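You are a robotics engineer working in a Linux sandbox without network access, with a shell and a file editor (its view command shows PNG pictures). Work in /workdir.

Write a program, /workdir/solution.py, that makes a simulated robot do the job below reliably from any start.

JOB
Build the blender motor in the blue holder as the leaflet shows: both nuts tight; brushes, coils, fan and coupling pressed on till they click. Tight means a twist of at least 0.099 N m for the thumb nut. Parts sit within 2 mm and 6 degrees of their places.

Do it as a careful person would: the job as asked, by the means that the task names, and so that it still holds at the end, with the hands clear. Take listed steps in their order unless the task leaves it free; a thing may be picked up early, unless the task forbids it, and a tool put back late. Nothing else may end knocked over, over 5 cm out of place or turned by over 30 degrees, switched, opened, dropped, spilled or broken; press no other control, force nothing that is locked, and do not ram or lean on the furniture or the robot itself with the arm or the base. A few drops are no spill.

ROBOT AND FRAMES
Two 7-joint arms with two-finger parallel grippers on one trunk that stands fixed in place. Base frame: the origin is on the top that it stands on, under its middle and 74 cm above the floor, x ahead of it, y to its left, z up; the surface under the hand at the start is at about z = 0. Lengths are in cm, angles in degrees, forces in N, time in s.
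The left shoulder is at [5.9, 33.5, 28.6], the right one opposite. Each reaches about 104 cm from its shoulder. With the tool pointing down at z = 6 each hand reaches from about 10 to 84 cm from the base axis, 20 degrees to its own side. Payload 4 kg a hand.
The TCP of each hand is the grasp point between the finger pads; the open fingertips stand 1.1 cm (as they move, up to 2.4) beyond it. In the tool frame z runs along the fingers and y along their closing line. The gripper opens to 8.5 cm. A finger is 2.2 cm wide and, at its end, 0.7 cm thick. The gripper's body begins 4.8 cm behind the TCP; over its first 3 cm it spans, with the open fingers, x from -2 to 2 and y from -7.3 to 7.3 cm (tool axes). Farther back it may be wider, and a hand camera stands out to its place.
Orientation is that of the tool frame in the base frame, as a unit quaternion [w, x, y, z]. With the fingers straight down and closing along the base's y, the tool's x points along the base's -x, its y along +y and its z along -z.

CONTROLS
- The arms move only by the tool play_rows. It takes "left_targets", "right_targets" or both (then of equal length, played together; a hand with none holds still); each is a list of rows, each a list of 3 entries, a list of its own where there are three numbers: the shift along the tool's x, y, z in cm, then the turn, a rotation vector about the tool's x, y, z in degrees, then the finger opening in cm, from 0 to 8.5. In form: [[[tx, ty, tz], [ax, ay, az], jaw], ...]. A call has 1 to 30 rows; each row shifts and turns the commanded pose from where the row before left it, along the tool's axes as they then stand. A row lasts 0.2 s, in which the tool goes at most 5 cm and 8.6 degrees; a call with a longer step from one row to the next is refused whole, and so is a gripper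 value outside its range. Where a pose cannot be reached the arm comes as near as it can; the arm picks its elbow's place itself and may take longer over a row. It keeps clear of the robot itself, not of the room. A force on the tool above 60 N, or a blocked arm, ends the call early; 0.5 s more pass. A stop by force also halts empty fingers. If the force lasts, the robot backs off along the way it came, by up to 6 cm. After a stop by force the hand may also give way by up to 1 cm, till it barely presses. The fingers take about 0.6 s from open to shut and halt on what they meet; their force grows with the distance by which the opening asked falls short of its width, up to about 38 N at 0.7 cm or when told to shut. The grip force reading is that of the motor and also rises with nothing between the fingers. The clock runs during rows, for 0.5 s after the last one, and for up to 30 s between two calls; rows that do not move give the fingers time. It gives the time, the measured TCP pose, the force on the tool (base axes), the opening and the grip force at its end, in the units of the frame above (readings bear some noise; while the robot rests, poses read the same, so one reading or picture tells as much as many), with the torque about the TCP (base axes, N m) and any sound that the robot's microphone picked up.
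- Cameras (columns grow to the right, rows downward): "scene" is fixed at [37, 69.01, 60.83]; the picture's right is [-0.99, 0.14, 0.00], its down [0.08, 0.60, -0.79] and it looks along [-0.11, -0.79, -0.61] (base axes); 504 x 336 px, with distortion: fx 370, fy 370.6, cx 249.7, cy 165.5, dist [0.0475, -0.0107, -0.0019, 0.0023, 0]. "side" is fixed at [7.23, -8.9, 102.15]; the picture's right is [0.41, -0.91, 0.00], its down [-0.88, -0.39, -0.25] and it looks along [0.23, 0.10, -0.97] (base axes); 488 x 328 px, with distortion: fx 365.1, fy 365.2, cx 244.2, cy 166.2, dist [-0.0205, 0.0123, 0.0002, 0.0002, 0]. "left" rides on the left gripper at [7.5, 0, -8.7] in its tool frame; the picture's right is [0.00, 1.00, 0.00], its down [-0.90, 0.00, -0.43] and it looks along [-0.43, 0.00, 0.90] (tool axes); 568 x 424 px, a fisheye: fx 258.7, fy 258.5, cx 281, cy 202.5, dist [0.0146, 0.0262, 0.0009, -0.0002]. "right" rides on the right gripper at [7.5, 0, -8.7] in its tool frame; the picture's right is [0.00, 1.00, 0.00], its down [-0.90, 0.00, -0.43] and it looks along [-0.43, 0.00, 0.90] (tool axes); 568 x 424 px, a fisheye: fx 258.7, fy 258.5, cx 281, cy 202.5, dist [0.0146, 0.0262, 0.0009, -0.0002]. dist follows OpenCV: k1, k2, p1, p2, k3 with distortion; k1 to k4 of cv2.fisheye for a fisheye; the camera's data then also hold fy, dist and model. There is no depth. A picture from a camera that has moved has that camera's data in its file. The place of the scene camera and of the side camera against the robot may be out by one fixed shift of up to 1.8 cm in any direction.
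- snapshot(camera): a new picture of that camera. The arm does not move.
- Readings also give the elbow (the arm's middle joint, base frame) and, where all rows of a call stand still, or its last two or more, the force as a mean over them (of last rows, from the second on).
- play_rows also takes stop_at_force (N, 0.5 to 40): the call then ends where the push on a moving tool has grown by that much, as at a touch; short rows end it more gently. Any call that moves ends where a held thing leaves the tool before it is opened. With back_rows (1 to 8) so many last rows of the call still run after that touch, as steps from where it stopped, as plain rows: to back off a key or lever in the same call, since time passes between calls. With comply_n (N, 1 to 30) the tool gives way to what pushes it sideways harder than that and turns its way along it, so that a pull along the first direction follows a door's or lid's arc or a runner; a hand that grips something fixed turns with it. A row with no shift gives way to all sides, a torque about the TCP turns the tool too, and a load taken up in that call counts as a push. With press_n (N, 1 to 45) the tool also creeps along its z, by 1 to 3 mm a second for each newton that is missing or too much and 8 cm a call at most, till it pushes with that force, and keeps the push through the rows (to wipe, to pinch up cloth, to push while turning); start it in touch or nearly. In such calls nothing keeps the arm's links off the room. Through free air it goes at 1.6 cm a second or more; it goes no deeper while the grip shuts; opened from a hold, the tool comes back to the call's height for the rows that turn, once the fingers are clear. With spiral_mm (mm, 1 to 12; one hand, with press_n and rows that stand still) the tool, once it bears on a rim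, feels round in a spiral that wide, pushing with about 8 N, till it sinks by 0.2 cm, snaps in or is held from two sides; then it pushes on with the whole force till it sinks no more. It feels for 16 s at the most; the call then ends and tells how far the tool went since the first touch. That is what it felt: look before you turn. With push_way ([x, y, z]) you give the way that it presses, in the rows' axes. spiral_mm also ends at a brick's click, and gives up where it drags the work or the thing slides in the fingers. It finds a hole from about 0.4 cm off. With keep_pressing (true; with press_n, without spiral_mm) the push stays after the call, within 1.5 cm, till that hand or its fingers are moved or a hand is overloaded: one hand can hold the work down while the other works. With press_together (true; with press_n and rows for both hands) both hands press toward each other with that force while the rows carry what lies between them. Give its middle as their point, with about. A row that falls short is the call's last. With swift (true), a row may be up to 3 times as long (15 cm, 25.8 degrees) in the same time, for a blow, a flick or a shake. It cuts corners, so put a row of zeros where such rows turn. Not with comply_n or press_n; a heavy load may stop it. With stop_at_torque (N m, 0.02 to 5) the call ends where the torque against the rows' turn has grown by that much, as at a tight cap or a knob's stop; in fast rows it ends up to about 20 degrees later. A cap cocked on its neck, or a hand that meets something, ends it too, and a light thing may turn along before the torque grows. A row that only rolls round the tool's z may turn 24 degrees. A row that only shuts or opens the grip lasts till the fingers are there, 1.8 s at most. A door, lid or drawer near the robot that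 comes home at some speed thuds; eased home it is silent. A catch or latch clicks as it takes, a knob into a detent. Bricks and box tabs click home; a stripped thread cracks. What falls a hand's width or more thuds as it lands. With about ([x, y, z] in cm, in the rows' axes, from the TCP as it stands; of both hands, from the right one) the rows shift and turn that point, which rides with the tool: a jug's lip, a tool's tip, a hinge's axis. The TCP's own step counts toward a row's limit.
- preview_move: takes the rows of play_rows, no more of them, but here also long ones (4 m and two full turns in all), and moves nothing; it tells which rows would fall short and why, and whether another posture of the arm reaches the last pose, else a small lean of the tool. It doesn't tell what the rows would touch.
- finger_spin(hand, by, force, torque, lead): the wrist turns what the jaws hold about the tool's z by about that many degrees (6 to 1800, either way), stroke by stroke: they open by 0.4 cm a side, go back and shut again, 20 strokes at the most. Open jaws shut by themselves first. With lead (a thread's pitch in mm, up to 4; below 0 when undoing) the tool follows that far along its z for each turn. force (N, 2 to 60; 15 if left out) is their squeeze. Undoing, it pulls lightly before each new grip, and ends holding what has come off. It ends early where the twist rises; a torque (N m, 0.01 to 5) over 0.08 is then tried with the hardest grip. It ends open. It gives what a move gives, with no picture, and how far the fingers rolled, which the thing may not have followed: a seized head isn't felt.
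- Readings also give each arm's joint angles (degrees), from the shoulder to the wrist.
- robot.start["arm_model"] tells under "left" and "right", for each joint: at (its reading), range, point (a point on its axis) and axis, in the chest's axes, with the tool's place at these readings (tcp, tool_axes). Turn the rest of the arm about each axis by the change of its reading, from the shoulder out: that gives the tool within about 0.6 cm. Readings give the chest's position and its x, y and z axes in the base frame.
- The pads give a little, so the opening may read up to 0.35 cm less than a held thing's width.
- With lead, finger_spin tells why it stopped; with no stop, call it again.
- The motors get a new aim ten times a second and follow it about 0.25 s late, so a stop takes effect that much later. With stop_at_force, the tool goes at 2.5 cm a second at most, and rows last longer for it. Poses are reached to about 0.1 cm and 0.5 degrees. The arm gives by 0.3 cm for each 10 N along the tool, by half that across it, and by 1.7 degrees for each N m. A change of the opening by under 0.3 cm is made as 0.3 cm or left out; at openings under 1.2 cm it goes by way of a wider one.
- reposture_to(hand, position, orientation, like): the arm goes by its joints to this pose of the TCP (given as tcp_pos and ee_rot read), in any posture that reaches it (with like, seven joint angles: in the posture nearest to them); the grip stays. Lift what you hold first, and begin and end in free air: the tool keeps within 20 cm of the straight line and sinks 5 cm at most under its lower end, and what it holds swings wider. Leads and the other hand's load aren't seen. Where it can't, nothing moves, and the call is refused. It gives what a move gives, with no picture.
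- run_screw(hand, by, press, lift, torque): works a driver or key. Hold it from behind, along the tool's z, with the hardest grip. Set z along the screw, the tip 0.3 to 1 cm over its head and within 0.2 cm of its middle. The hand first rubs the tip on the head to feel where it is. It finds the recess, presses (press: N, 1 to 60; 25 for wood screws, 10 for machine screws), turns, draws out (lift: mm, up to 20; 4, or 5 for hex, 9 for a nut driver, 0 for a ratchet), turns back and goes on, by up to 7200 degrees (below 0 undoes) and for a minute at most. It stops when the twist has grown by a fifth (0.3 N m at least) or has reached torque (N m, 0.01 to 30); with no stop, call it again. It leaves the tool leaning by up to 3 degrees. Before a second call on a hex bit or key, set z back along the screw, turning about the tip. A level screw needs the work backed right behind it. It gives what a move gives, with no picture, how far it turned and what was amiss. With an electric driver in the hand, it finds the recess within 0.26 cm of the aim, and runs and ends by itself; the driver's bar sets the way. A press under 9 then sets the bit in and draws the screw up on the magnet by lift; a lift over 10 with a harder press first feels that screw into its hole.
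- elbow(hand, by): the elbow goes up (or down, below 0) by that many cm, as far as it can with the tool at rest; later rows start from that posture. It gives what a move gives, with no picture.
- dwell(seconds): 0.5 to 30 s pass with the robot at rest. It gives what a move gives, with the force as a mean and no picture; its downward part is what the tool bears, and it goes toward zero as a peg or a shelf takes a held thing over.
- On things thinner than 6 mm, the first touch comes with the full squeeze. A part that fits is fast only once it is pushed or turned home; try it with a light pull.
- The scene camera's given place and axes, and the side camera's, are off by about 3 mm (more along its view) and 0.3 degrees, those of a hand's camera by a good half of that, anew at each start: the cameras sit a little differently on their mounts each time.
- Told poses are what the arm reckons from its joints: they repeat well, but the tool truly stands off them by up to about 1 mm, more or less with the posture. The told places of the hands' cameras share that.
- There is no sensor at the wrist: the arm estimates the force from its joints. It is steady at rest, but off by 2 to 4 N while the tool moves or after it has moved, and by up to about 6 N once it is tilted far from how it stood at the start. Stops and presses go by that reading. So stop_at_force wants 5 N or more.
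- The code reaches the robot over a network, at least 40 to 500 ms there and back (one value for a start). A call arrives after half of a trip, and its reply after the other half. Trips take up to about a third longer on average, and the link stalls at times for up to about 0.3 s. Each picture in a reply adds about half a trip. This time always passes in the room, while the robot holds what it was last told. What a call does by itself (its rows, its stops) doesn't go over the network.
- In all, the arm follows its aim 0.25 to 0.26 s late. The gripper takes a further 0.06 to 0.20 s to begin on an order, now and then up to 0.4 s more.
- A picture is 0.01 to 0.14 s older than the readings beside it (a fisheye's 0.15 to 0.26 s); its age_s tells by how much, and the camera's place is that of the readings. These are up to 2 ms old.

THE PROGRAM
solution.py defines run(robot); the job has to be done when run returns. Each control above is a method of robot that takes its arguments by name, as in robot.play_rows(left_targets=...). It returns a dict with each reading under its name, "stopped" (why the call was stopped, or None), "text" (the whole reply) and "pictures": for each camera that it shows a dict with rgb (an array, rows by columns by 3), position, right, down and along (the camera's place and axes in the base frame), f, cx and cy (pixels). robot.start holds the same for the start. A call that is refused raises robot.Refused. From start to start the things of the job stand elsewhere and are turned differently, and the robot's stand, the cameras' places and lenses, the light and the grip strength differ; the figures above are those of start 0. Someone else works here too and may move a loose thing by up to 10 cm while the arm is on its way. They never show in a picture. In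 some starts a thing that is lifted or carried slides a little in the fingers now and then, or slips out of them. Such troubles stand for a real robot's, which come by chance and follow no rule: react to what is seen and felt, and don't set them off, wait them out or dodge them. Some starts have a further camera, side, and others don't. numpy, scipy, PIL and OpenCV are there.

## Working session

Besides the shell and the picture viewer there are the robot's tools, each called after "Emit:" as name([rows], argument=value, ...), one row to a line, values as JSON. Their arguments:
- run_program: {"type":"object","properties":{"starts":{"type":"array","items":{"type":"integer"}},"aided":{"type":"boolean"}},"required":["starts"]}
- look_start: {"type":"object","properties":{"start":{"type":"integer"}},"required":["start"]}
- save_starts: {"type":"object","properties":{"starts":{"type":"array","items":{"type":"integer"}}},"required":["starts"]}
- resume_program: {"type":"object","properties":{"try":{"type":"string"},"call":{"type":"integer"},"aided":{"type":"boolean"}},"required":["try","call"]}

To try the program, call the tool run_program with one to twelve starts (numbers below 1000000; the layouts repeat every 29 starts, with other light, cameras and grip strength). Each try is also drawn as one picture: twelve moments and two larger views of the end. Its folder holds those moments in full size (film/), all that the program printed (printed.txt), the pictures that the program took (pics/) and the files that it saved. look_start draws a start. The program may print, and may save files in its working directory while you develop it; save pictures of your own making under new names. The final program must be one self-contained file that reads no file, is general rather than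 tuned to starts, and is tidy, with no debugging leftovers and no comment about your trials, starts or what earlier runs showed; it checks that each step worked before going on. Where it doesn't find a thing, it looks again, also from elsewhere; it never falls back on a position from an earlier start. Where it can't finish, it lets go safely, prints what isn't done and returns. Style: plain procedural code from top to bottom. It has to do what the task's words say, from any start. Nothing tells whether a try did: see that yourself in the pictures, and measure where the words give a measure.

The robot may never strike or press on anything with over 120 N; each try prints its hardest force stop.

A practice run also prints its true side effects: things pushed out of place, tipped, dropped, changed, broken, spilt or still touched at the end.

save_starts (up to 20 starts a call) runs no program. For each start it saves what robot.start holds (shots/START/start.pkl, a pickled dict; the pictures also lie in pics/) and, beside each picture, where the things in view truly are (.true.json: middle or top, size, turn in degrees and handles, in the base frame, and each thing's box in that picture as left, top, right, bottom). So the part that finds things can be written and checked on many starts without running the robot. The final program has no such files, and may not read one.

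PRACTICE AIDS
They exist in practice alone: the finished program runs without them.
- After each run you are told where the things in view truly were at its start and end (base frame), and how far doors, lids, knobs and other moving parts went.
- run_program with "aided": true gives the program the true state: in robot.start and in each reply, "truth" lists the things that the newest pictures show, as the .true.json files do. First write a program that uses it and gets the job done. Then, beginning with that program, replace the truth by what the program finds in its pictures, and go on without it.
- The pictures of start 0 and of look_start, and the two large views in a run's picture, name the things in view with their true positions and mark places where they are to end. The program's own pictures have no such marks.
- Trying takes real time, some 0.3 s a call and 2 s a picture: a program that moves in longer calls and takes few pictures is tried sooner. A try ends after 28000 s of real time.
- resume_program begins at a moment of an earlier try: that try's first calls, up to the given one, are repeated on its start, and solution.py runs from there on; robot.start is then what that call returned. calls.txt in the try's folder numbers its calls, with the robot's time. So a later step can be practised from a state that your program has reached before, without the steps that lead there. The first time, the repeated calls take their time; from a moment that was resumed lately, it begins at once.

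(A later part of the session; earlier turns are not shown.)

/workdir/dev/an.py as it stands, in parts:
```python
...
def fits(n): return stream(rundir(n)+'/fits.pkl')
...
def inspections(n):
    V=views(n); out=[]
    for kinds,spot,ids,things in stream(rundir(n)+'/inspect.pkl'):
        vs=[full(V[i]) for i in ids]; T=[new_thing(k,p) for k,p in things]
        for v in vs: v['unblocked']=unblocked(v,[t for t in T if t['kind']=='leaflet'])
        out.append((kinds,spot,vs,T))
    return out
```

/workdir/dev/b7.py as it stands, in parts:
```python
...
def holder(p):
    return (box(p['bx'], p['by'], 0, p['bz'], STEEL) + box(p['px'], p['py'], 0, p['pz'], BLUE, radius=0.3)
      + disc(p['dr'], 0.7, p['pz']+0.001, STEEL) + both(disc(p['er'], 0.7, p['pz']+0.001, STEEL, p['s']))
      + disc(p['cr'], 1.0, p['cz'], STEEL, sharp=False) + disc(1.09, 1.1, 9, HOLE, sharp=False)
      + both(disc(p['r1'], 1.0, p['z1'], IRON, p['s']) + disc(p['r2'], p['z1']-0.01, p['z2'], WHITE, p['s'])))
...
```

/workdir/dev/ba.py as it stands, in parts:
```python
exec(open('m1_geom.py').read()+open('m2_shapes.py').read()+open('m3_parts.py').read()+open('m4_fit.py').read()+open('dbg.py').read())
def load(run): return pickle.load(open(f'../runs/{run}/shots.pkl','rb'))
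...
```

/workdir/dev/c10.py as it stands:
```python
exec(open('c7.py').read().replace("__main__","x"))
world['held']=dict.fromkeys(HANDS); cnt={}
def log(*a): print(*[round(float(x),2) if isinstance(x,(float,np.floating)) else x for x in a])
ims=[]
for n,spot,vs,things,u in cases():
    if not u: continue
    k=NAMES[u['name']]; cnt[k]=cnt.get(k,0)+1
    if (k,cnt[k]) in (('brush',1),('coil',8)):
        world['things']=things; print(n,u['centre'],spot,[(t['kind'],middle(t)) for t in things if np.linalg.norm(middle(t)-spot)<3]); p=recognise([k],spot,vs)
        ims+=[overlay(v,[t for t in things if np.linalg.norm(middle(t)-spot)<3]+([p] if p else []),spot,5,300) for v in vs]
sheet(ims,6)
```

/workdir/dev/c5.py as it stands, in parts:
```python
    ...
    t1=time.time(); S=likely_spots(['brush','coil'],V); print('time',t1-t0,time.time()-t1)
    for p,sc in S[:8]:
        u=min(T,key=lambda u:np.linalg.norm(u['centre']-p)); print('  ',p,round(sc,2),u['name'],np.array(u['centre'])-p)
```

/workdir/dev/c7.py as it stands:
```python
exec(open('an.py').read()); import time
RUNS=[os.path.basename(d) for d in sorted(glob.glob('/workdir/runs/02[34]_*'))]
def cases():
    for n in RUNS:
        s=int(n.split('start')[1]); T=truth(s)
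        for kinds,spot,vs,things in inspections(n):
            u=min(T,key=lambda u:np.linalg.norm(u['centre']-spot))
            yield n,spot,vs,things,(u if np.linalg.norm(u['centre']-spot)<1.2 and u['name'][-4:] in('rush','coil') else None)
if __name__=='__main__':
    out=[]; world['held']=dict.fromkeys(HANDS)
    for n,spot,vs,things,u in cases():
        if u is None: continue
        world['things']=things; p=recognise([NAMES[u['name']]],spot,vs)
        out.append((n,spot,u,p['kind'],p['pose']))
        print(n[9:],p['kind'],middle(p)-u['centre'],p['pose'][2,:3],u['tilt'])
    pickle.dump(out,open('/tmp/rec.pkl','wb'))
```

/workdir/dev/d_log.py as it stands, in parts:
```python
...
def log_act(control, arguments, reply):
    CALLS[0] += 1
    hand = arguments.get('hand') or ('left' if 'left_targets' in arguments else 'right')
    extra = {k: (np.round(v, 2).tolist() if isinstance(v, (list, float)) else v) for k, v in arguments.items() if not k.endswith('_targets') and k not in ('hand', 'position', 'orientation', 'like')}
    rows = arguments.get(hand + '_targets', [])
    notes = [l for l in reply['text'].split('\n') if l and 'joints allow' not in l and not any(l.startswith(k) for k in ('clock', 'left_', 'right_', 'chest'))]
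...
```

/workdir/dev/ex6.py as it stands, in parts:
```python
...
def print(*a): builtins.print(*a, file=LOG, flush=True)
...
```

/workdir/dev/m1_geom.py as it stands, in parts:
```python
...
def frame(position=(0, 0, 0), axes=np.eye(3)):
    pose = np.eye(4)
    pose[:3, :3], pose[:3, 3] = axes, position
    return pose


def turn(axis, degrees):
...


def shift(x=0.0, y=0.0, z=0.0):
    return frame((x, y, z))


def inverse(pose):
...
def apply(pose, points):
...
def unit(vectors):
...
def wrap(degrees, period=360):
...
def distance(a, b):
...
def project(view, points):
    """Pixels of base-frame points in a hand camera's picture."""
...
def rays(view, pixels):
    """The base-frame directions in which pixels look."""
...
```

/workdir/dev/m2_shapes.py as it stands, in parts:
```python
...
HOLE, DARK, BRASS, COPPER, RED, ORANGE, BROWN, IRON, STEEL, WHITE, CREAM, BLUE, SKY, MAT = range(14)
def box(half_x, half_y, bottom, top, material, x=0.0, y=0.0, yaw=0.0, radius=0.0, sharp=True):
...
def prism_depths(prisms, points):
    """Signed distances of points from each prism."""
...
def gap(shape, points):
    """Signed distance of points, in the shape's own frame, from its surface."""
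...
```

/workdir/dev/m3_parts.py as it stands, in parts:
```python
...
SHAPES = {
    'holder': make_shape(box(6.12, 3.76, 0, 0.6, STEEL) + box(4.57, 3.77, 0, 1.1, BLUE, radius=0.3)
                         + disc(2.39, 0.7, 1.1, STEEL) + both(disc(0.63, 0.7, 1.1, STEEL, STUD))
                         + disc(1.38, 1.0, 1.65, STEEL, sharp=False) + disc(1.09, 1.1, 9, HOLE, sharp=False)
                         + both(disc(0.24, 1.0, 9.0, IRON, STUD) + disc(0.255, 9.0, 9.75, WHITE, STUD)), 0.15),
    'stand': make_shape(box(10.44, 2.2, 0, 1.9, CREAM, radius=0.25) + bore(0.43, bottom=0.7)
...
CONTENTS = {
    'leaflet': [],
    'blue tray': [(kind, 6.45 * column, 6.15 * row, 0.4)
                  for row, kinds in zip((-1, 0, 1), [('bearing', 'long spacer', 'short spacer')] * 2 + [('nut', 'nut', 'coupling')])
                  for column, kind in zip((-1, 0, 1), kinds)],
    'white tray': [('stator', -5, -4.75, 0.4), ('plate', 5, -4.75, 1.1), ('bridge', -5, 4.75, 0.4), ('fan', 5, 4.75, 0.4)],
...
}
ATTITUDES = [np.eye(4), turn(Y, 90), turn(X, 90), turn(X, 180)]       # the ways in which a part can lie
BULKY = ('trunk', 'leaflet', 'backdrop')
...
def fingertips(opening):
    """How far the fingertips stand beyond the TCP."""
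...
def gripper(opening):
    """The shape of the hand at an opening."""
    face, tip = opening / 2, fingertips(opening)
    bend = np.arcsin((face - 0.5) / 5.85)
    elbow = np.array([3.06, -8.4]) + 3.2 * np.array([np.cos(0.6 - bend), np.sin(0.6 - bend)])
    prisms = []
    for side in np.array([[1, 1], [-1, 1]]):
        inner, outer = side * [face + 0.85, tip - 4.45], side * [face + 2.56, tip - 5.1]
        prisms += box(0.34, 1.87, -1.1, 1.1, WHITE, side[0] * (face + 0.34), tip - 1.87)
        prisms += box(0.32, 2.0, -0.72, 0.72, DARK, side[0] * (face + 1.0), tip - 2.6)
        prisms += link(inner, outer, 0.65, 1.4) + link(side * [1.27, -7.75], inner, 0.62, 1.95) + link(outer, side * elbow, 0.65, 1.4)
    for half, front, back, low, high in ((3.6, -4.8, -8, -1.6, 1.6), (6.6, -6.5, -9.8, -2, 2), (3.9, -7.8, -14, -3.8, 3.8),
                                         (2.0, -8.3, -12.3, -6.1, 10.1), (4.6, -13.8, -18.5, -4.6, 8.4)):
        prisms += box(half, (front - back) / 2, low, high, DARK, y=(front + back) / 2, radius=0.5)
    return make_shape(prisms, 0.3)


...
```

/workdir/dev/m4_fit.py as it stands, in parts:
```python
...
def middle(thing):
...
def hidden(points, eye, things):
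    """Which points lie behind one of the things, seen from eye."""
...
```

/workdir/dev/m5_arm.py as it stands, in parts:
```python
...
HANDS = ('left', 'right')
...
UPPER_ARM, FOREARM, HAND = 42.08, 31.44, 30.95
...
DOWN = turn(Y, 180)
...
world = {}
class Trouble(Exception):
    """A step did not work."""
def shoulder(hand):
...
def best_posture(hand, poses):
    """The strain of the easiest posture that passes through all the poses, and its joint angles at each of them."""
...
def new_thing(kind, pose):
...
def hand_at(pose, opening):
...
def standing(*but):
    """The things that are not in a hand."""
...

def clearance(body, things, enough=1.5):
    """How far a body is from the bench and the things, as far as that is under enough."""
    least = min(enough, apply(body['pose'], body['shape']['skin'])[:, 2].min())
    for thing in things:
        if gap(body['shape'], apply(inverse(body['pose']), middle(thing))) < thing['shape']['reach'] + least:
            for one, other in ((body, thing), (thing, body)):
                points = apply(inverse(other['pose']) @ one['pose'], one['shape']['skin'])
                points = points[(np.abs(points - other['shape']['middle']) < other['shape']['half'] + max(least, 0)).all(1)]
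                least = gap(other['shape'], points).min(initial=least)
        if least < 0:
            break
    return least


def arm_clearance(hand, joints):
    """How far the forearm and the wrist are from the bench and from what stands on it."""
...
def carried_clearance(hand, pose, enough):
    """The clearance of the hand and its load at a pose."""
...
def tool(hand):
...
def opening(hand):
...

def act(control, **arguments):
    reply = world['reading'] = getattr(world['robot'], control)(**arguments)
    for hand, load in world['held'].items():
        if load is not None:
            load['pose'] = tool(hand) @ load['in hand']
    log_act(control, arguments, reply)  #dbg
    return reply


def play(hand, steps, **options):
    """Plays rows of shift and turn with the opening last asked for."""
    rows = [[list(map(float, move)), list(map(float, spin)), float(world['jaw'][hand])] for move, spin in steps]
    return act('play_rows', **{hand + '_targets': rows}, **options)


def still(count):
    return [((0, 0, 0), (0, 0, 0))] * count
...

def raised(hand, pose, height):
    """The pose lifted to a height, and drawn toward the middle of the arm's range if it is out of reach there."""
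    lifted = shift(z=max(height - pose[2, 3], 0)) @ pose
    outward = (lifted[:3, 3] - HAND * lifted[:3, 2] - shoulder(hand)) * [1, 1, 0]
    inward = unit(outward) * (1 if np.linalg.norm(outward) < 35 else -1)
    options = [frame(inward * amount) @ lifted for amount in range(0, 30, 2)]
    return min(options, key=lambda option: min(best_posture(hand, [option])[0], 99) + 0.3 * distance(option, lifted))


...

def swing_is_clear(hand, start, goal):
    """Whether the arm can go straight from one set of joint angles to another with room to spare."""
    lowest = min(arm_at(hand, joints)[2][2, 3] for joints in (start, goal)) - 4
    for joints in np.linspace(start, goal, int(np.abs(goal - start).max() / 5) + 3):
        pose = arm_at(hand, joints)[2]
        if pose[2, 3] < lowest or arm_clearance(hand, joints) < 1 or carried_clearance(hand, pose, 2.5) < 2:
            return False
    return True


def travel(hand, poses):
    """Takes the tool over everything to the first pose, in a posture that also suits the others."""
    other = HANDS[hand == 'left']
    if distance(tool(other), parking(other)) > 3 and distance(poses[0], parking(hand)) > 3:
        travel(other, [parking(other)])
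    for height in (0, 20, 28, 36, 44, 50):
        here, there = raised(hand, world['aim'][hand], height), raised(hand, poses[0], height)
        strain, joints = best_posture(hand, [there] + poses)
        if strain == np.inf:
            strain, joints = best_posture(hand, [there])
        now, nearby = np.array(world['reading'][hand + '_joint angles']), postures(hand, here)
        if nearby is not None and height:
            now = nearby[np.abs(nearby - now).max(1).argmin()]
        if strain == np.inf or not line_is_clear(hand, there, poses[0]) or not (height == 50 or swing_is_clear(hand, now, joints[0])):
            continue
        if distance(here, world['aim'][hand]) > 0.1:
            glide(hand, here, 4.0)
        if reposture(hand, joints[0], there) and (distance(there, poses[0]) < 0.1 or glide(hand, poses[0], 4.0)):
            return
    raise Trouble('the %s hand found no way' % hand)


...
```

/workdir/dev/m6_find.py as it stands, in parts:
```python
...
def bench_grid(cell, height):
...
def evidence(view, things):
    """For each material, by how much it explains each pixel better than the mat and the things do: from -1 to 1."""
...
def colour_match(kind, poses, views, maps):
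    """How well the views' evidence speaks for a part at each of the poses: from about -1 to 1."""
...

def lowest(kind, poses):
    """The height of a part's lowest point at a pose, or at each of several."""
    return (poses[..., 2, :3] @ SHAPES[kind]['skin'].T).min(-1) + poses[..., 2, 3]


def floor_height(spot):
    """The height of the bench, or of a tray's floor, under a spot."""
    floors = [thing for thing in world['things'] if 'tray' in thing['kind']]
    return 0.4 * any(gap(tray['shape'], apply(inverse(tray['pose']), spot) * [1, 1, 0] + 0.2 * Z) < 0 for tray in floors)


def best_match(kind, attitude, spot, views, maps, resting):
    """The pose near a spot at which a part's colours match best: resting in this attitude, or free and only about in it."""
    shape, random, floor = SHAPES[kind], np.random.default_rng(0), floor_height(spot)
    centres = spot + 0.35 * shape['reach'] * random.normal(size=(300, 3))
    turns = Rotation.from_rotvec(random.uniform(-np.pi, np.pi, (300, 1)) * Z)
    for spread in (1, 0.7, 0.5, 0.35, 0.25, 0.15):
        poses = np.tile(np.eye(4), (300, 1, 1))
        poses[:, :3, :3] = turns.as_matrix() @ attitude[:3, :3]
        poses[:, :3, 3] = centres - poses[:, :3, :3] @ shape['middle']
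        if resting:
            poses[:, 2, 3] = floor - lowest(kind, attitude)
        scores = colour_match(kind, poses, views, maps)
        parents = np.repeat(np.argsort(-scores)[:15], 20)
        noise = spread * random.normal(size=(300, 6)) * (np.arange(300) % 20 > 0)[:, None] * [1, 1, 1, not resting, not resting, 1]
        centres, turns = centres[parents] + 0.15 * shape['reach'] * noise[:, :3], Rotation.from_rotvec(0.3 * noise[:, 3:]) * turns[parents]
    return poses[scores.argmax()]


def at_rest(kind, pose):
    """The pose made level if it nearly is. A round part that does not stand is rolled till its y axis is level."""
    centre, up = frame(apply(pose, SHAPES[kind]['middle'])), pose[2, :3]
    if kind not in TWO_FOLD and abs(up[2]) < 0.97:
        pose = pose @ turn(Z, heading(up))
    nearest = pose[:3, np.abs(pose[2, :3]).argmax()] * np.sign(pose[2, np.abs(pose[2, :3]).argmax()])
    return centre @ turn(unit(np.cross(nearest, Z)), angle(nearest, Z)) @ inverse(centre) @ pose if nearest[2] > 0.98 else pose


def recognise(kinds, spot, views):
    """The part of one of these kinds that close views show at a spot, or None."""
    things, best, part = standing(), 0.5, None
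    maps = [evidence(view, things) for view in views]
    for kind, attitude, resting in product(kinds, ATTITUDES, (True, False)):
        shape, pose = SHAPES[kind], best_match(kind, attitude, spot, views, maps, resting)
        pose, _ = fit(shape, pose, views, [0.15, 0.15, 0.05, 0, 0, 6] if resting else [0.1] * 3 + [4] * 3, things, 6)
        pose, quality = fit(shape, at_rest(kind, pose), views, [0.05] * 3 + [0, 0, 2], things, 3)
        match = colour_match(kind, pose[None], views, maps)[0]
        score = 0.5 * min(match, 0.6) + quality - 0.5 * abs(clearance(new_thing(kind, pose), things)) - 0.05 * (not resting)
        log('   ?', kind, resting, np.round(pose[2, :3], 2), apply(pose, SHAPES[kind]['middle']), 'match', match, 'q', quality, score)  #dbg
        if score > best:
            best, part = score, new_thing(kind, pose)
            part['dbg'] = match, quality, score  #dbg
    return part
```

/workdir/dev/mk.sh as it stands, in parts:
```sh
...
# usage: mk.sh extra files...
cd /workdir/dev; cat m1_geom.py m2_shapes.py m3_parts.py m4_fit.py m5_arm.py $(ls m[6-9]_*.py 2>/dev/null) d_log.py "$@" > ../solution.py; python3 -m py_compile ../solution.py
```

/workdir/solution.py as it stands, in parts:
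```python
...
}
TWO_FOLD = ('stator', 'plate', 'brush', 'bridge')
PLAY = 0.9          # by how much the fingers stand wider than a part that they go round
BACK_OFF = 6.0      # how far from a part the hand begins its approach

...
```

View /tmp/v.png

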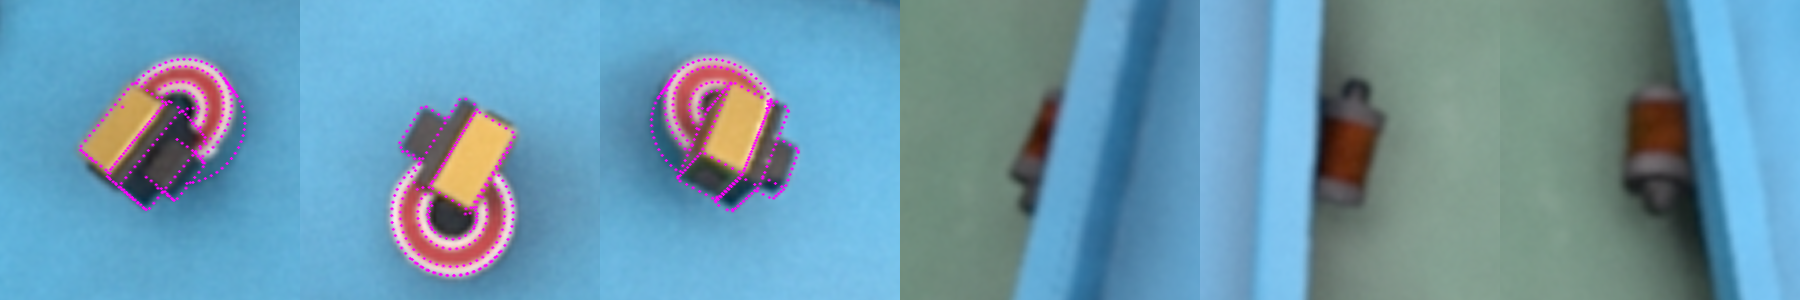

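```bash
cd /workdir/dev; python3 - <<'E'
s=open('m6_find.py').read()
s=s.replace('''    centres = spot + 0.35 * shape['reach'] * random.normal(size=(300, 3))
    turns = Rotation.from_rotvec(random.uniform(-np.pi, np.pi, (300, 1)) * Z)
    for spread in (1, 0.7, 0.5, 0.35, 0.25, 0.15):
        poses = np.tile(np.eye(4), (300, 1, 1))
''','''    centres = spot + 0.3 * shape['reach'] * random.normal(size=(900, 3))
    turns = Rotation.from_rotvec(random.uniform(-np.pi, np.pi, (900, 1)) * Z)
    for spread in (1, 0.7, 0.5, 0.35, 0.25, 0.15):
        poses = np.tile(np.eye(4), (len(centres), 1, 1))
''')
s=s.replace('''    maps = [evidence(view, things) for view in views]
    for kind, attitude, resting''','''    maps = [evidence(view, things) for view in views]
    for view, values in zip(views, maps):
        eye, pixels = view['pose'][:3, 3], np.argwhere(view['unblocked'].T)
        pixels = pixels[np.linalg.norm(pixels - project(view, spot), axis=1) < 45]
        ways = rays(view, pixels)
        behind = hidden(eye + ways * (eye[2] - spot[2]) / np.maximum(-ways[:, 2:], 0.1), eye, things)
        values[:, pixels[behind, 1], pixels[behind, 0]] = 0
    for kind, attitude, resting''')
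open('m6_find.py','w').write(s)
E
python3 c10.py; python3 c5.py 2>&1 | tail -3; sed -i 's/for p,sc in S\[:8\]:/for p in S[:6]:/; s/print(.  .,p,round(sc,2),/print("  ",p,/' c5.py; python3 c5.py | grep -v beari\ | cut -c1-70 | paste - - - - - - - | sed 's/  */ /g'
```

```text
023_start0 [35.2, -23.4, 1.8] [ 35.2 -23.3   1.9] [('bearing', array([ 35.174, -22.28 ,   0.786]))]
   ? brush True [-0. -0.  1.] [ 35.218 -22.605   1.167] match 0.1 q 0.46 0.5
   ? brush False [-0.22  0.73  0.64] [ 35.156 -23.228   1.932] match 0.5 q 0.39 0.55
   ? brush True [-1. -0.  0.] [ 35.617 -22.957   0.946] match 0.05 q 0.44 0.44
   ? brush False [-0.94  0.03  0.34] [ 35.126 -23.276   1.803] match 0.39 q 0.43 0.56
   ? brush True [-0.  1.  0.] [ 35.349 -23.202   1.224] match 0.25 q 0.46 0.58
   ? brush False [-0.28  0.66  0.7 ] [ 35.186 -23.214   1.781] match 0.49 q 0.39 0.49
   ? brush True [ 0. -0. -1.] [ 35.415 -22.668   1.138] match -0.03 q 0.39 0.35
   ? brush False [1. 0. 0.] [ 35.185 -23.286   1.751] match 0.48 q 0.69 0.87
024_start60 [33.4, 5.3, 0.6] [33.4  5.2  0.6] []
   ? coil True [-0.  0.  1.] [33.48   5.449  1.015] match -0.0 q 0.28 0.27
   ? coil False [ 0.97 -0.    0.24] [33.292  5.31   0.532] match 0.35 q 0.36 0.39
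   ? coil True [1. 0. 0.] [33.385  5.388  0.671] match 0.34 q 0.56 0.6
   ? coil False [1. 0. 0.] [33.385  5.388  0.673] match 0.34 q 0.55 0.55
   ? coil True [1. 0. 0.] [33.385  5.387  0.672] match 0.35 q 0.55 0.6
   ? coil False [1. 0. 0.] [33.385  5.388  0.676] match 0.36 q 0.55 0.55
   ? coil True [ 0. -0. -1.] [33.1    5.914  1.04 ] match 0.06 q 0.26 0.15
   ? coil False [ 1.  0. -0.] [33.385  5.39   0.677] match 0.36 q 0.55 0.55
    for p,sc in S[:8]:
        ^^^^
ValueError: too many values to unpack (expected 2)
time 5.444365978240967 0.6160423755645752	 [ 9.3 23.2 1.2] carbon brush [-0.5 0.3 -0.6]	 [15.6 12.7 0.6] choke coil [0.3 0.1 0. ]	 [ 35.1 -23. 1.9] carbon brush [ 0.1 -0.4 -0.1]	 [10.5 1.6 0.6] choke coil [-0.2 -0.1 0. ]	 [ 38.7 -30.5 1.9] thumb nut [-0.1 -0.2 -0.8]	 [ 41.1 -24.5 1.9] thumb nut [-0.1 -0.1 -0.8]
time 5.299293756484985 0.6146361827850342	 [54. -5.6 0.6] carbon brush [0.1 0.2 0. ]	 [ 48.9 -23.3 0.6] carbon brush [-0. 0.5 0. ]	 [36.9 8.5 0.6] choke coil [-0.1 0.2 0. ]	 [90.9 -7.7 0.6] choke coil [ 0.1 -0.1 0. ]	 [70.2 -1.1 1.2] thumb nut [-0. -0.1 -0.1]	 [63.6 -1.1 1.2] thumb nut [ 0.1 0.1 -0.1]
time 4.93598484992981 0.5916380882263184	 [20.4 -1.4 0.6] choke coil [-0. 0.1 0.4]	 [ 21.6 -17.3 0.6] choke coil [-0.1 -0.1 0. ]	 [70.5 0.7 0.6] carbon brush [-0.1 0.3 0.4]	 [66.9 9.4 0.6] carbon brush [-0.1 -0.1 0.6]	 [28.5 -2.3 1.2] thumb nut [ 0.1 0. -0.1]	 [15.9 -0.2 0.6] choke coil [ 4.5 -1.1 0.4]
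time 5.48105788230896 0.562983512878418	 [39.3 23.8 1.2] carbon brush [ 0.2 0. -0.6]	 [ 30.6 -30.2 0.6] choke coil [0.1 0. 0.4]	 [ 21.9 -32.3 0.6] choke coil [ 0.1 -0.3 0.4]	 [12.9 25.9 1.2] carbon brush [-0.2 -0.2 -0.4]	 [ 29.7 -38.9 1.2] thumb nut [-0. -0.1 -0.1]	 [45.9 54.7 1.2] carbon brush [ -6.4 -30.9 -0.6]
time 5.13454008102417 0.6340136528015137	 [ 23.1 -16.1 0.6] choke coil [-0.2 -0.2 0. ]	 [88.2 -2.3 0.6] carbon brush [-0.2 -0.4 0. ]	 [ 85.8 -14. 1.2] carbon brush [ 0.3 -0.5 -0.6]	 [72. 8.5 1.2] choke coil [ 0.2 -0.4 -0.2]	 [30.9 -6.5 1.9] thumb nut [-0.2 -0.3 -0.8]	 [24.3 -7.1 1.9] thumb nut [-0. -0.3 -0.8]
```

```bash
cd /workdir/dev; python3 - <<'E'
s=open('m6_find.py').read()
s=s.replace("        scores = colour_match(kind, poses, views, maps)\n","        scores = colour_match(kind, poses, views, maps) + 0.25 * turns.apply(Z)[:, 2]\n")
s=s.replace('''    centre, up = frame(apply(pose, SHAPES[kind]['middle'])), pose[2, :3]
    if kind''','''    centre = frame(apply(pose, SHAPES[kind]['middle']))
    if kind in EITHER_WAY_UP and pose[2, 2] < 0:
        pose = centre @ turn(pose[:3, 0], 180) @ inverse(centre) @ pose
    up = pose[2, :3]
    if kind''')
open('m6_find.py','w').write(s)
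s=open('m3_parts.py').read()
s=s.replace("        prisms += box(0.34, 1.87, -1.1, 1.1, WHITE, side[0] * (face + 0.34), tip - 1.87)\n",
"        for half, short in ((1.1, 0.3), (0.97, 0.1), (0.78, 0)):\n            prisms += box(0.34, 1.75, -half, half, WHITE, side[0] * (face + 0.34), tip - short - 1.75)\n")
s=s.replace("ATTITUDES = ","TWO_FOLD = ('stator', 'plate', 'brush', 'bridge')\nEITHER_WAY_UP = ('bearing', 'long spacer', 'short spacer', 'stator', 'plate')\nATTITUDES = ")
open('m3_parts.py','w').write(s)

s=open('m5_arm.py').read()
a=s.index("def act("); b=s.index("def play(")
s=s[:a]+'''def act(control, **arguments):
    """Calls one of the robot's controls, and keeps track of what the hands hold."""
    reply = world['reading'] = getattr(world['robot'], control)(**arguments)
    log_act(control, arguments, reply)  #dbg
    world['clicked'] |= any(sound in str(reply.get('heard')) for sound in ('snap', 'click'))
    for hand, load in world['held'].items():
        if load is not None:
            load['pose'] = tool(hand) @ load['in hand']
            if opening(hand) < load['width'] - 0.55:
                world['held'][hand], world['aim'][hand] = None, tool(hand)
                forget(load)
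                raise Trouble('the %s slipped out' % load['kind'])
    return reply


'''+s[b:]
s=s.replace('''def clearance(body''','''def loose(*but):
    """The parts that are neither in a hand nor in the motor."""
    return [thing for thing in standing(*but) if thing['kind'] in GRIPS and 'place' not in thing]


def forget(part):
    """Notes that a part is no longer where it was."""
    log('forget', part['kind'], middle(part))  #dbg
    world['things'] = [thing for thing in world['things'] if thing is not part]
    world['last seen'].append(middle(part) * [1, 1, 0] + Z)


def clearance(body''')
a=s.index("def raised("); b=s.index("def swing_is_clear(")
s=s[:a]+'''def raised(hand, pose, height, way=Z):
    """The pose lifted along a way to a height, and drawn toward the middle of the arm's range if it is out of reach there."""
    lifted = frame(way / way[2] * max(height - pose[2, 3], 0)) @ pose
    outward = (lifted[:3, 3] - HAND * lifted[:3, 2] - shoulder(hand)) * [1, 1, 0]
    inward = unit(outward) * (1 if np.linalg.norm(outward) < 35 else -1)
    options = [frame(inward * amount) @ lifted for amount in range(0, 30, 2)]
    return min(options, key=lambda option: min(best_posture(hand, [option])[0], 99) + 0.3 * distance(option, lifted))


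def line_is_clear(hand, start, goal):
    way, count = goal[:3, 3] - start[:3, 3], int(distance(start, goal) / 1.5)
    return all(carried_clearance(hand, frame(way * k / count) @ start, 0.3) > 0.2 for k in range(1, count + 1))


def way_up(hand, pose, height):
    """A pose at a height to which the hand has a clear, straight way from this pose, or None."""
    for way in (Z, Z - 2 * pose[:3, 2], Z + 0.6 * X, Z + 0.6 * Y, Z - 0.6 * Y, Z - 0.6 * X):
        lifted = raised(hand, pose, height, way)
        if line_is_clear(hand, pose, lifted):
            return lifted
    return None


'''+s[b:]
a=s.index("    for height in (0, 20, 28, 36, 44, 50):"); b=s.index("        strain, joints = best_posture(hand, [there] + poses)")
s=s[:a]+'''    for height in (0, 20, 28, 36, 44, 50):
        here, there = way_up(hand, world['aim'][hand], height), way_up(hand, poses[0], height)
        if there is None or (here is None and height < 50):
            continue
        here = raised(hand, world['aim'][hand], height) if here is None else here
'''+s[b:]
s=s.replace("if strain == np.inf or not line_is_clear(hand, there, poses[0]) or not (height == 50","if strain == np.inf or not (height == 50")
open('m5_arm.py','w').write(s)
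E
cat > m7_grasp.py <<'E'
# ---------------------------------------------------------------- choosing a grip
# A grip is the frame between two faces of a part, with y along the closing line; the width there; and half the faces' size.

def across(width, breadth, bottom, top, yaw=0):
    return turn(Z, yaw) @ shift(z=(bottom + top) / 2), width, breadth, (top - bottom) / 2


def end_to_end(length, radius):
    return shift(z=length / 2) @ turn(X, 90), length, radius, radius


# A part's first grip is the one to fit it with.
GRIPS = {
    'bearing': [across(2.1, 0, 0, 0.75), end_to_end(0.75, 0.7)],
    'long spacer': [across(1.14, 0, 0, 2.0), end_to_end(2.0, 0.4)],
    'short spacer': [across(1.12, 0, 0, 1.0), end_to_end(1.0, 0.4)],
    'stator': [across(4.7, 1.0, 1.4, 3.4), across(5.6, 0, 1.4, 3.4, 90)],
    'rotor': [across(0.8, 0, 7.9, 9.85), across(2.86, 0, 2.4, 5.1)],
    'plate': [across(5.7, 0, 0, 0.4), across(5.7, 0, 0, 0.4, 90)],
    'brush': [across(1.2, 0.7, 0.5, 1.58, 90), across(1.68, 0.4, 0.7, 1.5), end_to_end(1.58, 0.25)],
    'bridge': [across(5.6, 0.7, 1.4, 1.9), across(5.76, 0, 0.4, 1.9, 90)],
    'nut': [across(1.32, 0, 0.3, 1.4), end_to_end(1.4, 0.3)],
    'coil': [across(1.2, 0, 0.5, 2.08), end_to_end(2.08, 0.18)],
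    'fan': [across(4.4, 0, 0, 1.0)],
    'coupling': [across(2.0, 0, 0, 1.05), end_to_end(1.83, 0.6)],
}
TILTS = sorted({wrap(quarter + sign * tilt) for quarter in (0, 90, 180, 270) for sign in (1, -1) for tilt in (0, 12, 22, 30, 38, 45)})
OFFSETS = (0, -0.2, 0.2, -0.45, 0.45, -0.75, 0.75)
PLAY = 0.9          # by how much the fingers stand wider than a part that they go round
BACK_OFF = 6.0      # how far from a part the hand begins its approach


def twins(kind):
    """The turns that leave a part looking the same."""
    return np.array([turn(Z, yaw) for yaw in range(0, 360, 180 if kind in TWO_FOLD else 30 if kind == 'fan' else 15)])


@lru_cache(None)
def holds(kind, number, tilt, offset):
    """The tool's poses in the part's frame, from a deep bite to a shallow one, each with the share of the faces that it covers."""
    centre, width, breadth, height = GRIPS[kind][number]
    sideways, up = np.meshgrid(np.linspace(-breadth, breadth, 5), np.linspace(-height, height, 15))
    points = apply(inverse(turn(Y, tilt) @ DOWN), np.column_stack([sideways.ravel(), 0 * up.ravel(), up.ravel()]))[:, [0, 2, 1]]
    options = []
    for bite in np.arange(min(points[:, 1].max(), 1.2) + 0.36, -0.8, -0.12):
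        pad = np.array(box(1.1, 1.75, -1, 1, DARK, offset, bite - 1.75, radius=0.5))
        covered = np.clip(-prism_depths(pad, points) / 0.25, 0, 1).mean()
        hold = centre @ turn(Y, tilt) @ DOWN @ shift(offset, 0, bite - fingertips(width))
        hand = hand_at(hold, width + 0.3)
        if covered > 0.25 and gap(hand['shape'], apply(inverse(hand['pose']), SHAPES[kind]['skin'])).min() > 0:
            options.append((hold, covered))
    return options


def approach(pose):
    return [pose @ shift(z=-BACK_OFF), pose]


def hand_fits(pose, width, things):
    """Whether the fingers can get to this pose and close there."""
    checks = ((0, width), (0, width + PLAY + 0.2), (1, width + PLAY + 0.2), (2.5, width + PLAY), (BACK_OFF, width + PLAY))
    return all(clearance(hand_at(pose @ shift(z=-back), wide), things, 0.11) > 0.1 for back, wide in checks)


def reachable(places, hold, most_lean):
    """Of a part's places, those where the tool, at this hold, points down and closes most nearly level; and how far it leans."""
    slopes = (places @ hold)[:, 2, :3]
    leans = np.degrees(np.arccos(np.clip(-slopes[:, 2], -1, 1)))
    usable = (leans < most_lean) & (np.abs(slopes[:, 1]) < 0.6)
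    usable &= np.abs(slopes[:, 1]) < np.abs(slopes[usable, 1]).min(initial=1) + 0.1
    return places[usable], leans[usable].min(initial=np.inf)


def best_stance(hand, places, options, width, things, bound):
    """Of the places of a part, the cheapest for the hand to hold it at: its cost, the place and the deepest hold that fits."""
    stances = [best_posture(hand, approach(place @ options[0][0])) for place in places]
    best = bound, None, None
    for index in np.argsort([strain for strain, _ in stances]):
        strain, joints = stances[index]
        if strain >= best[0] or arm_clearance(hand, joints[-1]) < 1 or not hand_fits(places[index] @ options[-1][0], width, things):
            continue
        depth = next(depth for depth, (hold, _) in enumerate(options) if hand_fits(places[index] @ hold, width, things))
        if strain + 4 * (1 - options[depth][1]) < best[0]:
            best = strain + 4 * (1 - options[depth][1]), places[index], depth
    return best


def plan_move(part, goals, numbers, most_lean=61, offsets=OFFSETS):
    """The best way to take the part from where it lies to one of the goals with one of the grips, or None."""
    kind, things, best, plan, ways = part['kind'], standing(part), 30.0, None, []
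    for number, tilt in product(numbers, TILTS):
        direction = GRIPS[kind][number][0] @ turn(Y, tilt) @ DOWN
        starts, first_lean = reachable(part['pose'] @ twins(kind), direction, 61)
        ends, last_lean = reachable(np.array(goals), direction, most_lean)
        for offset in offsets if len(starts) and len(ends) else ():
            options = [(hold, covered) for hold, covered in holds(kind, number, tilt, offset)
                       if min(lowest(hand_at(places[0] @ hold, GRIPS[kind][number][1])) for places in (starts, ends)) > 0.1]
            if options:
                ways.append((number + (first_lean + last_lean) / 12 + abs(offset), number, starts, ends, options, (tilt, offset)))
    for cost, number, starts, ends, options, dbg in sorted(ways, key=lambda way: way[0]):
        width, least = GRIPS[kind][number][1], 4 * (1 - options[0][1])
        for hand in HANDS if cost + 2 * least < best else ():
            first, start, depth = best_stance(hand, starts, options, width, things, best - cost - least)
            if start is None:
                continue
            second, goal, shallower = best_stance(hand, ends, options[depth:], width, things, best - cost - first)
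            if goal is not None:
                best = cost + first + second
                plan = {'hand': hand, 'start': start, 'goal': goal, 'hold': options[depth + shallower][0], 'width': width}
                plan['dbg'] = (best, number, *dbg, options[depth + shallower][1])  #dbg
    log('plan', kind, plan and (plan['hand'], np.array(plan['dbg']), 'to', plan['goal'][:3, 3], plan['goal'][2, :3]))  #dbg
    return plan


def free_places(part, attitude):
    """Poses in an attitude on the bare mat, with much room round them and near both the part and the holder."""
    spots = bench_grid(3, 1).reshape(-1, 3)
    spots = spots[(np.abs(spots[:, :2] - [45, 0]) < [27, 40]).all(1)]
    room = np.min([gap(thing['shape'], apply(inverse(thing['pose']), spots)) - 8 * (thing['kind'] in BULKY) for thing in standing(part)], 0)
    detour = sum(np.linalg.norm(spots - middle(thing), axis=1) for thing in (part, world['holder']))
    costs, places = np.where(room > part['shape']['reach'] + 2, 0.1 * detour - np.minimum(room, 10), np.inf), []
    resting = frame(-apply(attitude, part['shape']['middle']) * [1, 1, 0] - Z * lowest({**part, 'pose': attitude})) @ attitude
    while len(places) < 48 and costs.min() < np.inf:
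        spot = spots[costs.argmin()]
        places += [shift(*spot[:2]) @ turn(Z, yaw) @ resting for yaw in range(0, 360, 30)]
        costs[np.linalg.norm(spots - spot, axis=1) < 12] = np.inf
    return places


def upright_places(part):
    """Where a part can be stood upright: the rotor in its stand, the others on the mat."""
    if part['kind'] == 'rotor':
        return list(world['stand']['pose'] @ shift(*CONTENTS['stand'][0][1:]) @ twins('rotor'))
    return free_places(part, np.eye(4))


def plan_regrip(part):
    """A move after which the part is easier to fit: stood upright, else turned toward that, else taken to where there is room."""
    numbers, attitudes = range(len(GRIPS[part['kind']])), [turn(Y, 90), turn(Y, -90)] if part['pose'][2, 2] < -0.3 else []
    plan = plan_move(part, upright_places(part), numbers)
    if plan is None and attitudes:
        plan = plan_move(part, [place for attitude in attitudes for place in free_places(part, attitude)], numbers)
    nearest = max(ATTITUDES + [turn(Y, -90), turn(X, -90)], key=lambda attitude: attitude[2, :3] @ part['pose'][2, :3])
    return plan or plan_move(part, free_places(part, nearest), numbers)


E
python3 - <<'E'
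s=open('/workdir/dev/m6_find.py').read()
a=s.index("def lowest("); b=s.index("def floor_height(")
s=s[:a]+s[b:]
s=s.replace("floor - lowest(kind, attitude)","floor - lowest(new_thing(kind, attitude))")
open('/workdir/dev/m6_find.py','w').write(s)
s=open('/workdir/dev/m5_arm.py').read()
s=s.replace('''def clearance(body''','''def lowest(body):
    return (body['shape']['skin'] @ body['pose'][2, :3]).min() + body['pose'][2, 3]


def clearance(body''').replace("least = min(enough, apply(body['pose'], body['shape']['skin'])[:, 2].min())","least = min(enough, lowest(body))")
open('/workdir/dev/m5_arm.py','w').write(s)
E
cat > p1.py <<'E'
exec(open('c7.py').read().replace("__main__","x"))
import time
def log(*a): 
    if a[0]=='plan': print('     ',*a[2:],end='')
world['held']=dict.fromkeys(HANDS)
for n in RUNS:
    if len(sys.argv)>1 and n.split('start')[1] not in sys.argv[1].split(','): continue
    kinds,spot,vs,things=inspections(n)[-1]
    things=[t for t in things if t['kind'] not in('brush','coil')]+[new_thing(k,at_rest(k,p)) for m,_,u,k,p in pickle.load(open('/tmp/rec.pkl','rb')) if m==n]
    world['things']=things; world['holder']=[t for t in things if t['kind']=='holder'][0]
    for p in things:
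        if p['kind'] in('brush','coil'):
            t0=time.time(); print(n[9:],p['kind'],middle(p).round(1),end=''); plan_regrip(p); print(' %.1fs'%(time.time()-t0))
E
python3 p1.py 0,5,60 | sed 's/  */ /g'
```

```text
0 brush [ 35.2 -23.3 1.8] ('left', array([ 13.039, 1. , -38. , 0.45 , 0.557]), 'to', array([21., 10., 0.]), array([0., 0., 1.])) 2.5s
0 brush [ 8.8 23.5 0.6] None ('right', array([ 10.679, 1. , -68. , 0.45 , 0.523]), 'to', array([21. , 25.79, 0.6 ]), array([-1., 0., 0.])) 2.6s
0 coil [10.3 1.5 0.7] None ('right', array([ 1.264, 0. , 90. , 0.2 , 0.94 ]), 'to', array([ 52.945, -35. , 0.607]), array([1., 0., 0.])) 1.5s
0 coil [15.9 12.8 0.6] None ('right', array([ 0.324, 0. , 90. , 0. , 1. ]), 'to', array([ 52.945, -35. , 0.607]), array([1., 0., 0.])) 0.1s
5 brush [70.4 1.1 0.9] None ('left', array([ 3.805, 2. , -90. , -0.45 , 0.889]), 'to', array([66. , 25.79, 0.6 ]), array([-1., 0., 0.])) 0.8s
5 brush [66.8 9.3 1.2] None None ('left', array([ 3.398, 0. , -180. , 0.2 , 0.607]), 'to', array([66. , 25. , 1.58]), array([ 0., 0., -1.])) 1.6s
5 coil [ 21.5 -17.4 0.6] ('right', array([11.856, 0. , 60. , -0.2 , 0.526]), 'to', array([45. , 31. , -0.03]), array([0., 0., 1.])) 2.5s
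5 coil [20.4 -1.3 1. ] None ('left', array([ 1.601, 1. , 90. , -0.2 , 0.992]), 'to', array([57.527, 22.914, 0.607]), array([1., 0., 0.])) 1.6s
60 brush [ 39.7 -11.9 0.4] ('right', array([14.513, 1. , 60. , -0.2 , 0.294]), 'to', array([69., 22., 0.]), array([0., 0., 1.])) 0.5s
60 brush [ 52.4 -14.4 0.6] None ('left', array([ 2.962, 2. , -90. , 0. , 0.892]), 'to', array([66. , 25.79, 0.6 ]), array([-1., 0., 0.])) 1.8s
60 coil [61.3 14.4 0.6] ('left', array([11.915, 0. , 60. , -0.2 , 0.526]), 'to', array([69. , 19. , -0.03]), array([0., 0., 1.])) 0.6s
60 coil [33.4 5.4 0.7] None None 1.3s
```

```bash
cd /workdir/dev; cat > p2.py <<'E'
exec(open('an.py').read())
for kind,number in (('coil',0),('brush',1)):
  w=GRIPS[kind][number][1]
  for tilt in (30,38,45,52,60,-30,-38,-45,-52,-60):
    ly=shift(z=0.6)@turn(Y,-90*np.sign(tilt)); row=[]
    for off in OFFSETS:
        o=[(round(c,2),round(lowest(hand_at(ly@h,w)),2),round(lowest(hand_at(h,w)),2)) for h,c in holds(kind,number,tilt,off)]
        ok=[x for x in o if min(x[1:])>0.1]
        row.append(float(ok[0][0]) if ok else 0)
    h=holds(kind,number,tilt,0)[-1][0]
    print(kind,tilt,row,[round(float(lowest(hand_at(p@h,w))),2) for p in (ly,np.eye(4))])
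E
python3 p2.py
```

```text
coil 30 [0, 0, 0, 0, 0, 0, 0] [-2.71, 1.03]
coil 38 [0, 0, 0, 0, 0, 0, 0] [-0.7, 0.85]
coil 45 [0, 0.36, 0, 0.5, 0, 0, 0] [0.1, 0.79]
coil 52 [0.27, 0.5, 0, 0.39, 0, 0, 0] [0.17, 0.66]
coil 60 [0.39, 0.53, 0.25, 0, 0, 0, 0] [0.28, 0.53]
coil -30 [0, 0, 0, 0, 0.47, 0, 0.49] [-0.12, 1.03]
coil -38 [0, 0, 0.33, 0, 0.49, 0, 0] [-0.04, 0.85]
coil -45 [0, 0, 0.36, 0, 0.5, 0, 0] [0.1, 0.79]
coil -52 [0, 0, 0, 0, 0, 0, 0] [0.17, 0.0]
coil -60 [0, 0, 0, 0, 0, 0, 0] [0.28, -2.05]
brush 30 [0, 0, 0, 0, 0, 0, 0] [-2.77, 0.75]
brush 38 [0, 0, 0, 0, 0, 0, 0] [-0.74, 0.61]
brush 45 [0, 0.29, 0, 0.42, 0, 0, 0] [0.01, 0.51]
brush 52 [0.3, 0.44, 0, 0, 0, 0, 0] [0.11, 0.42]
brush 60 [0.43, 0.29, 0.29, 0, 0, 0, 0] [0.25, 0.32]
brush -30 [0, 0, 0, 0, 0.38, 0, 0.41] [-0.18, 0.75]
brush -38 [0, 0, 0, 0, 0.56, 0, 0] [-0.08, 0.61]
brush -45 [0, 0, 0.29, 0, 0.42, 0, 0] [0.01, 0.51]
brush -52 [0, 0, 0, 0, 0, 0, 0] [0.11, -0.24]
brush -60 [0, 0, 0, 0, 0, 0, 0] [0.25, -2.27]
```

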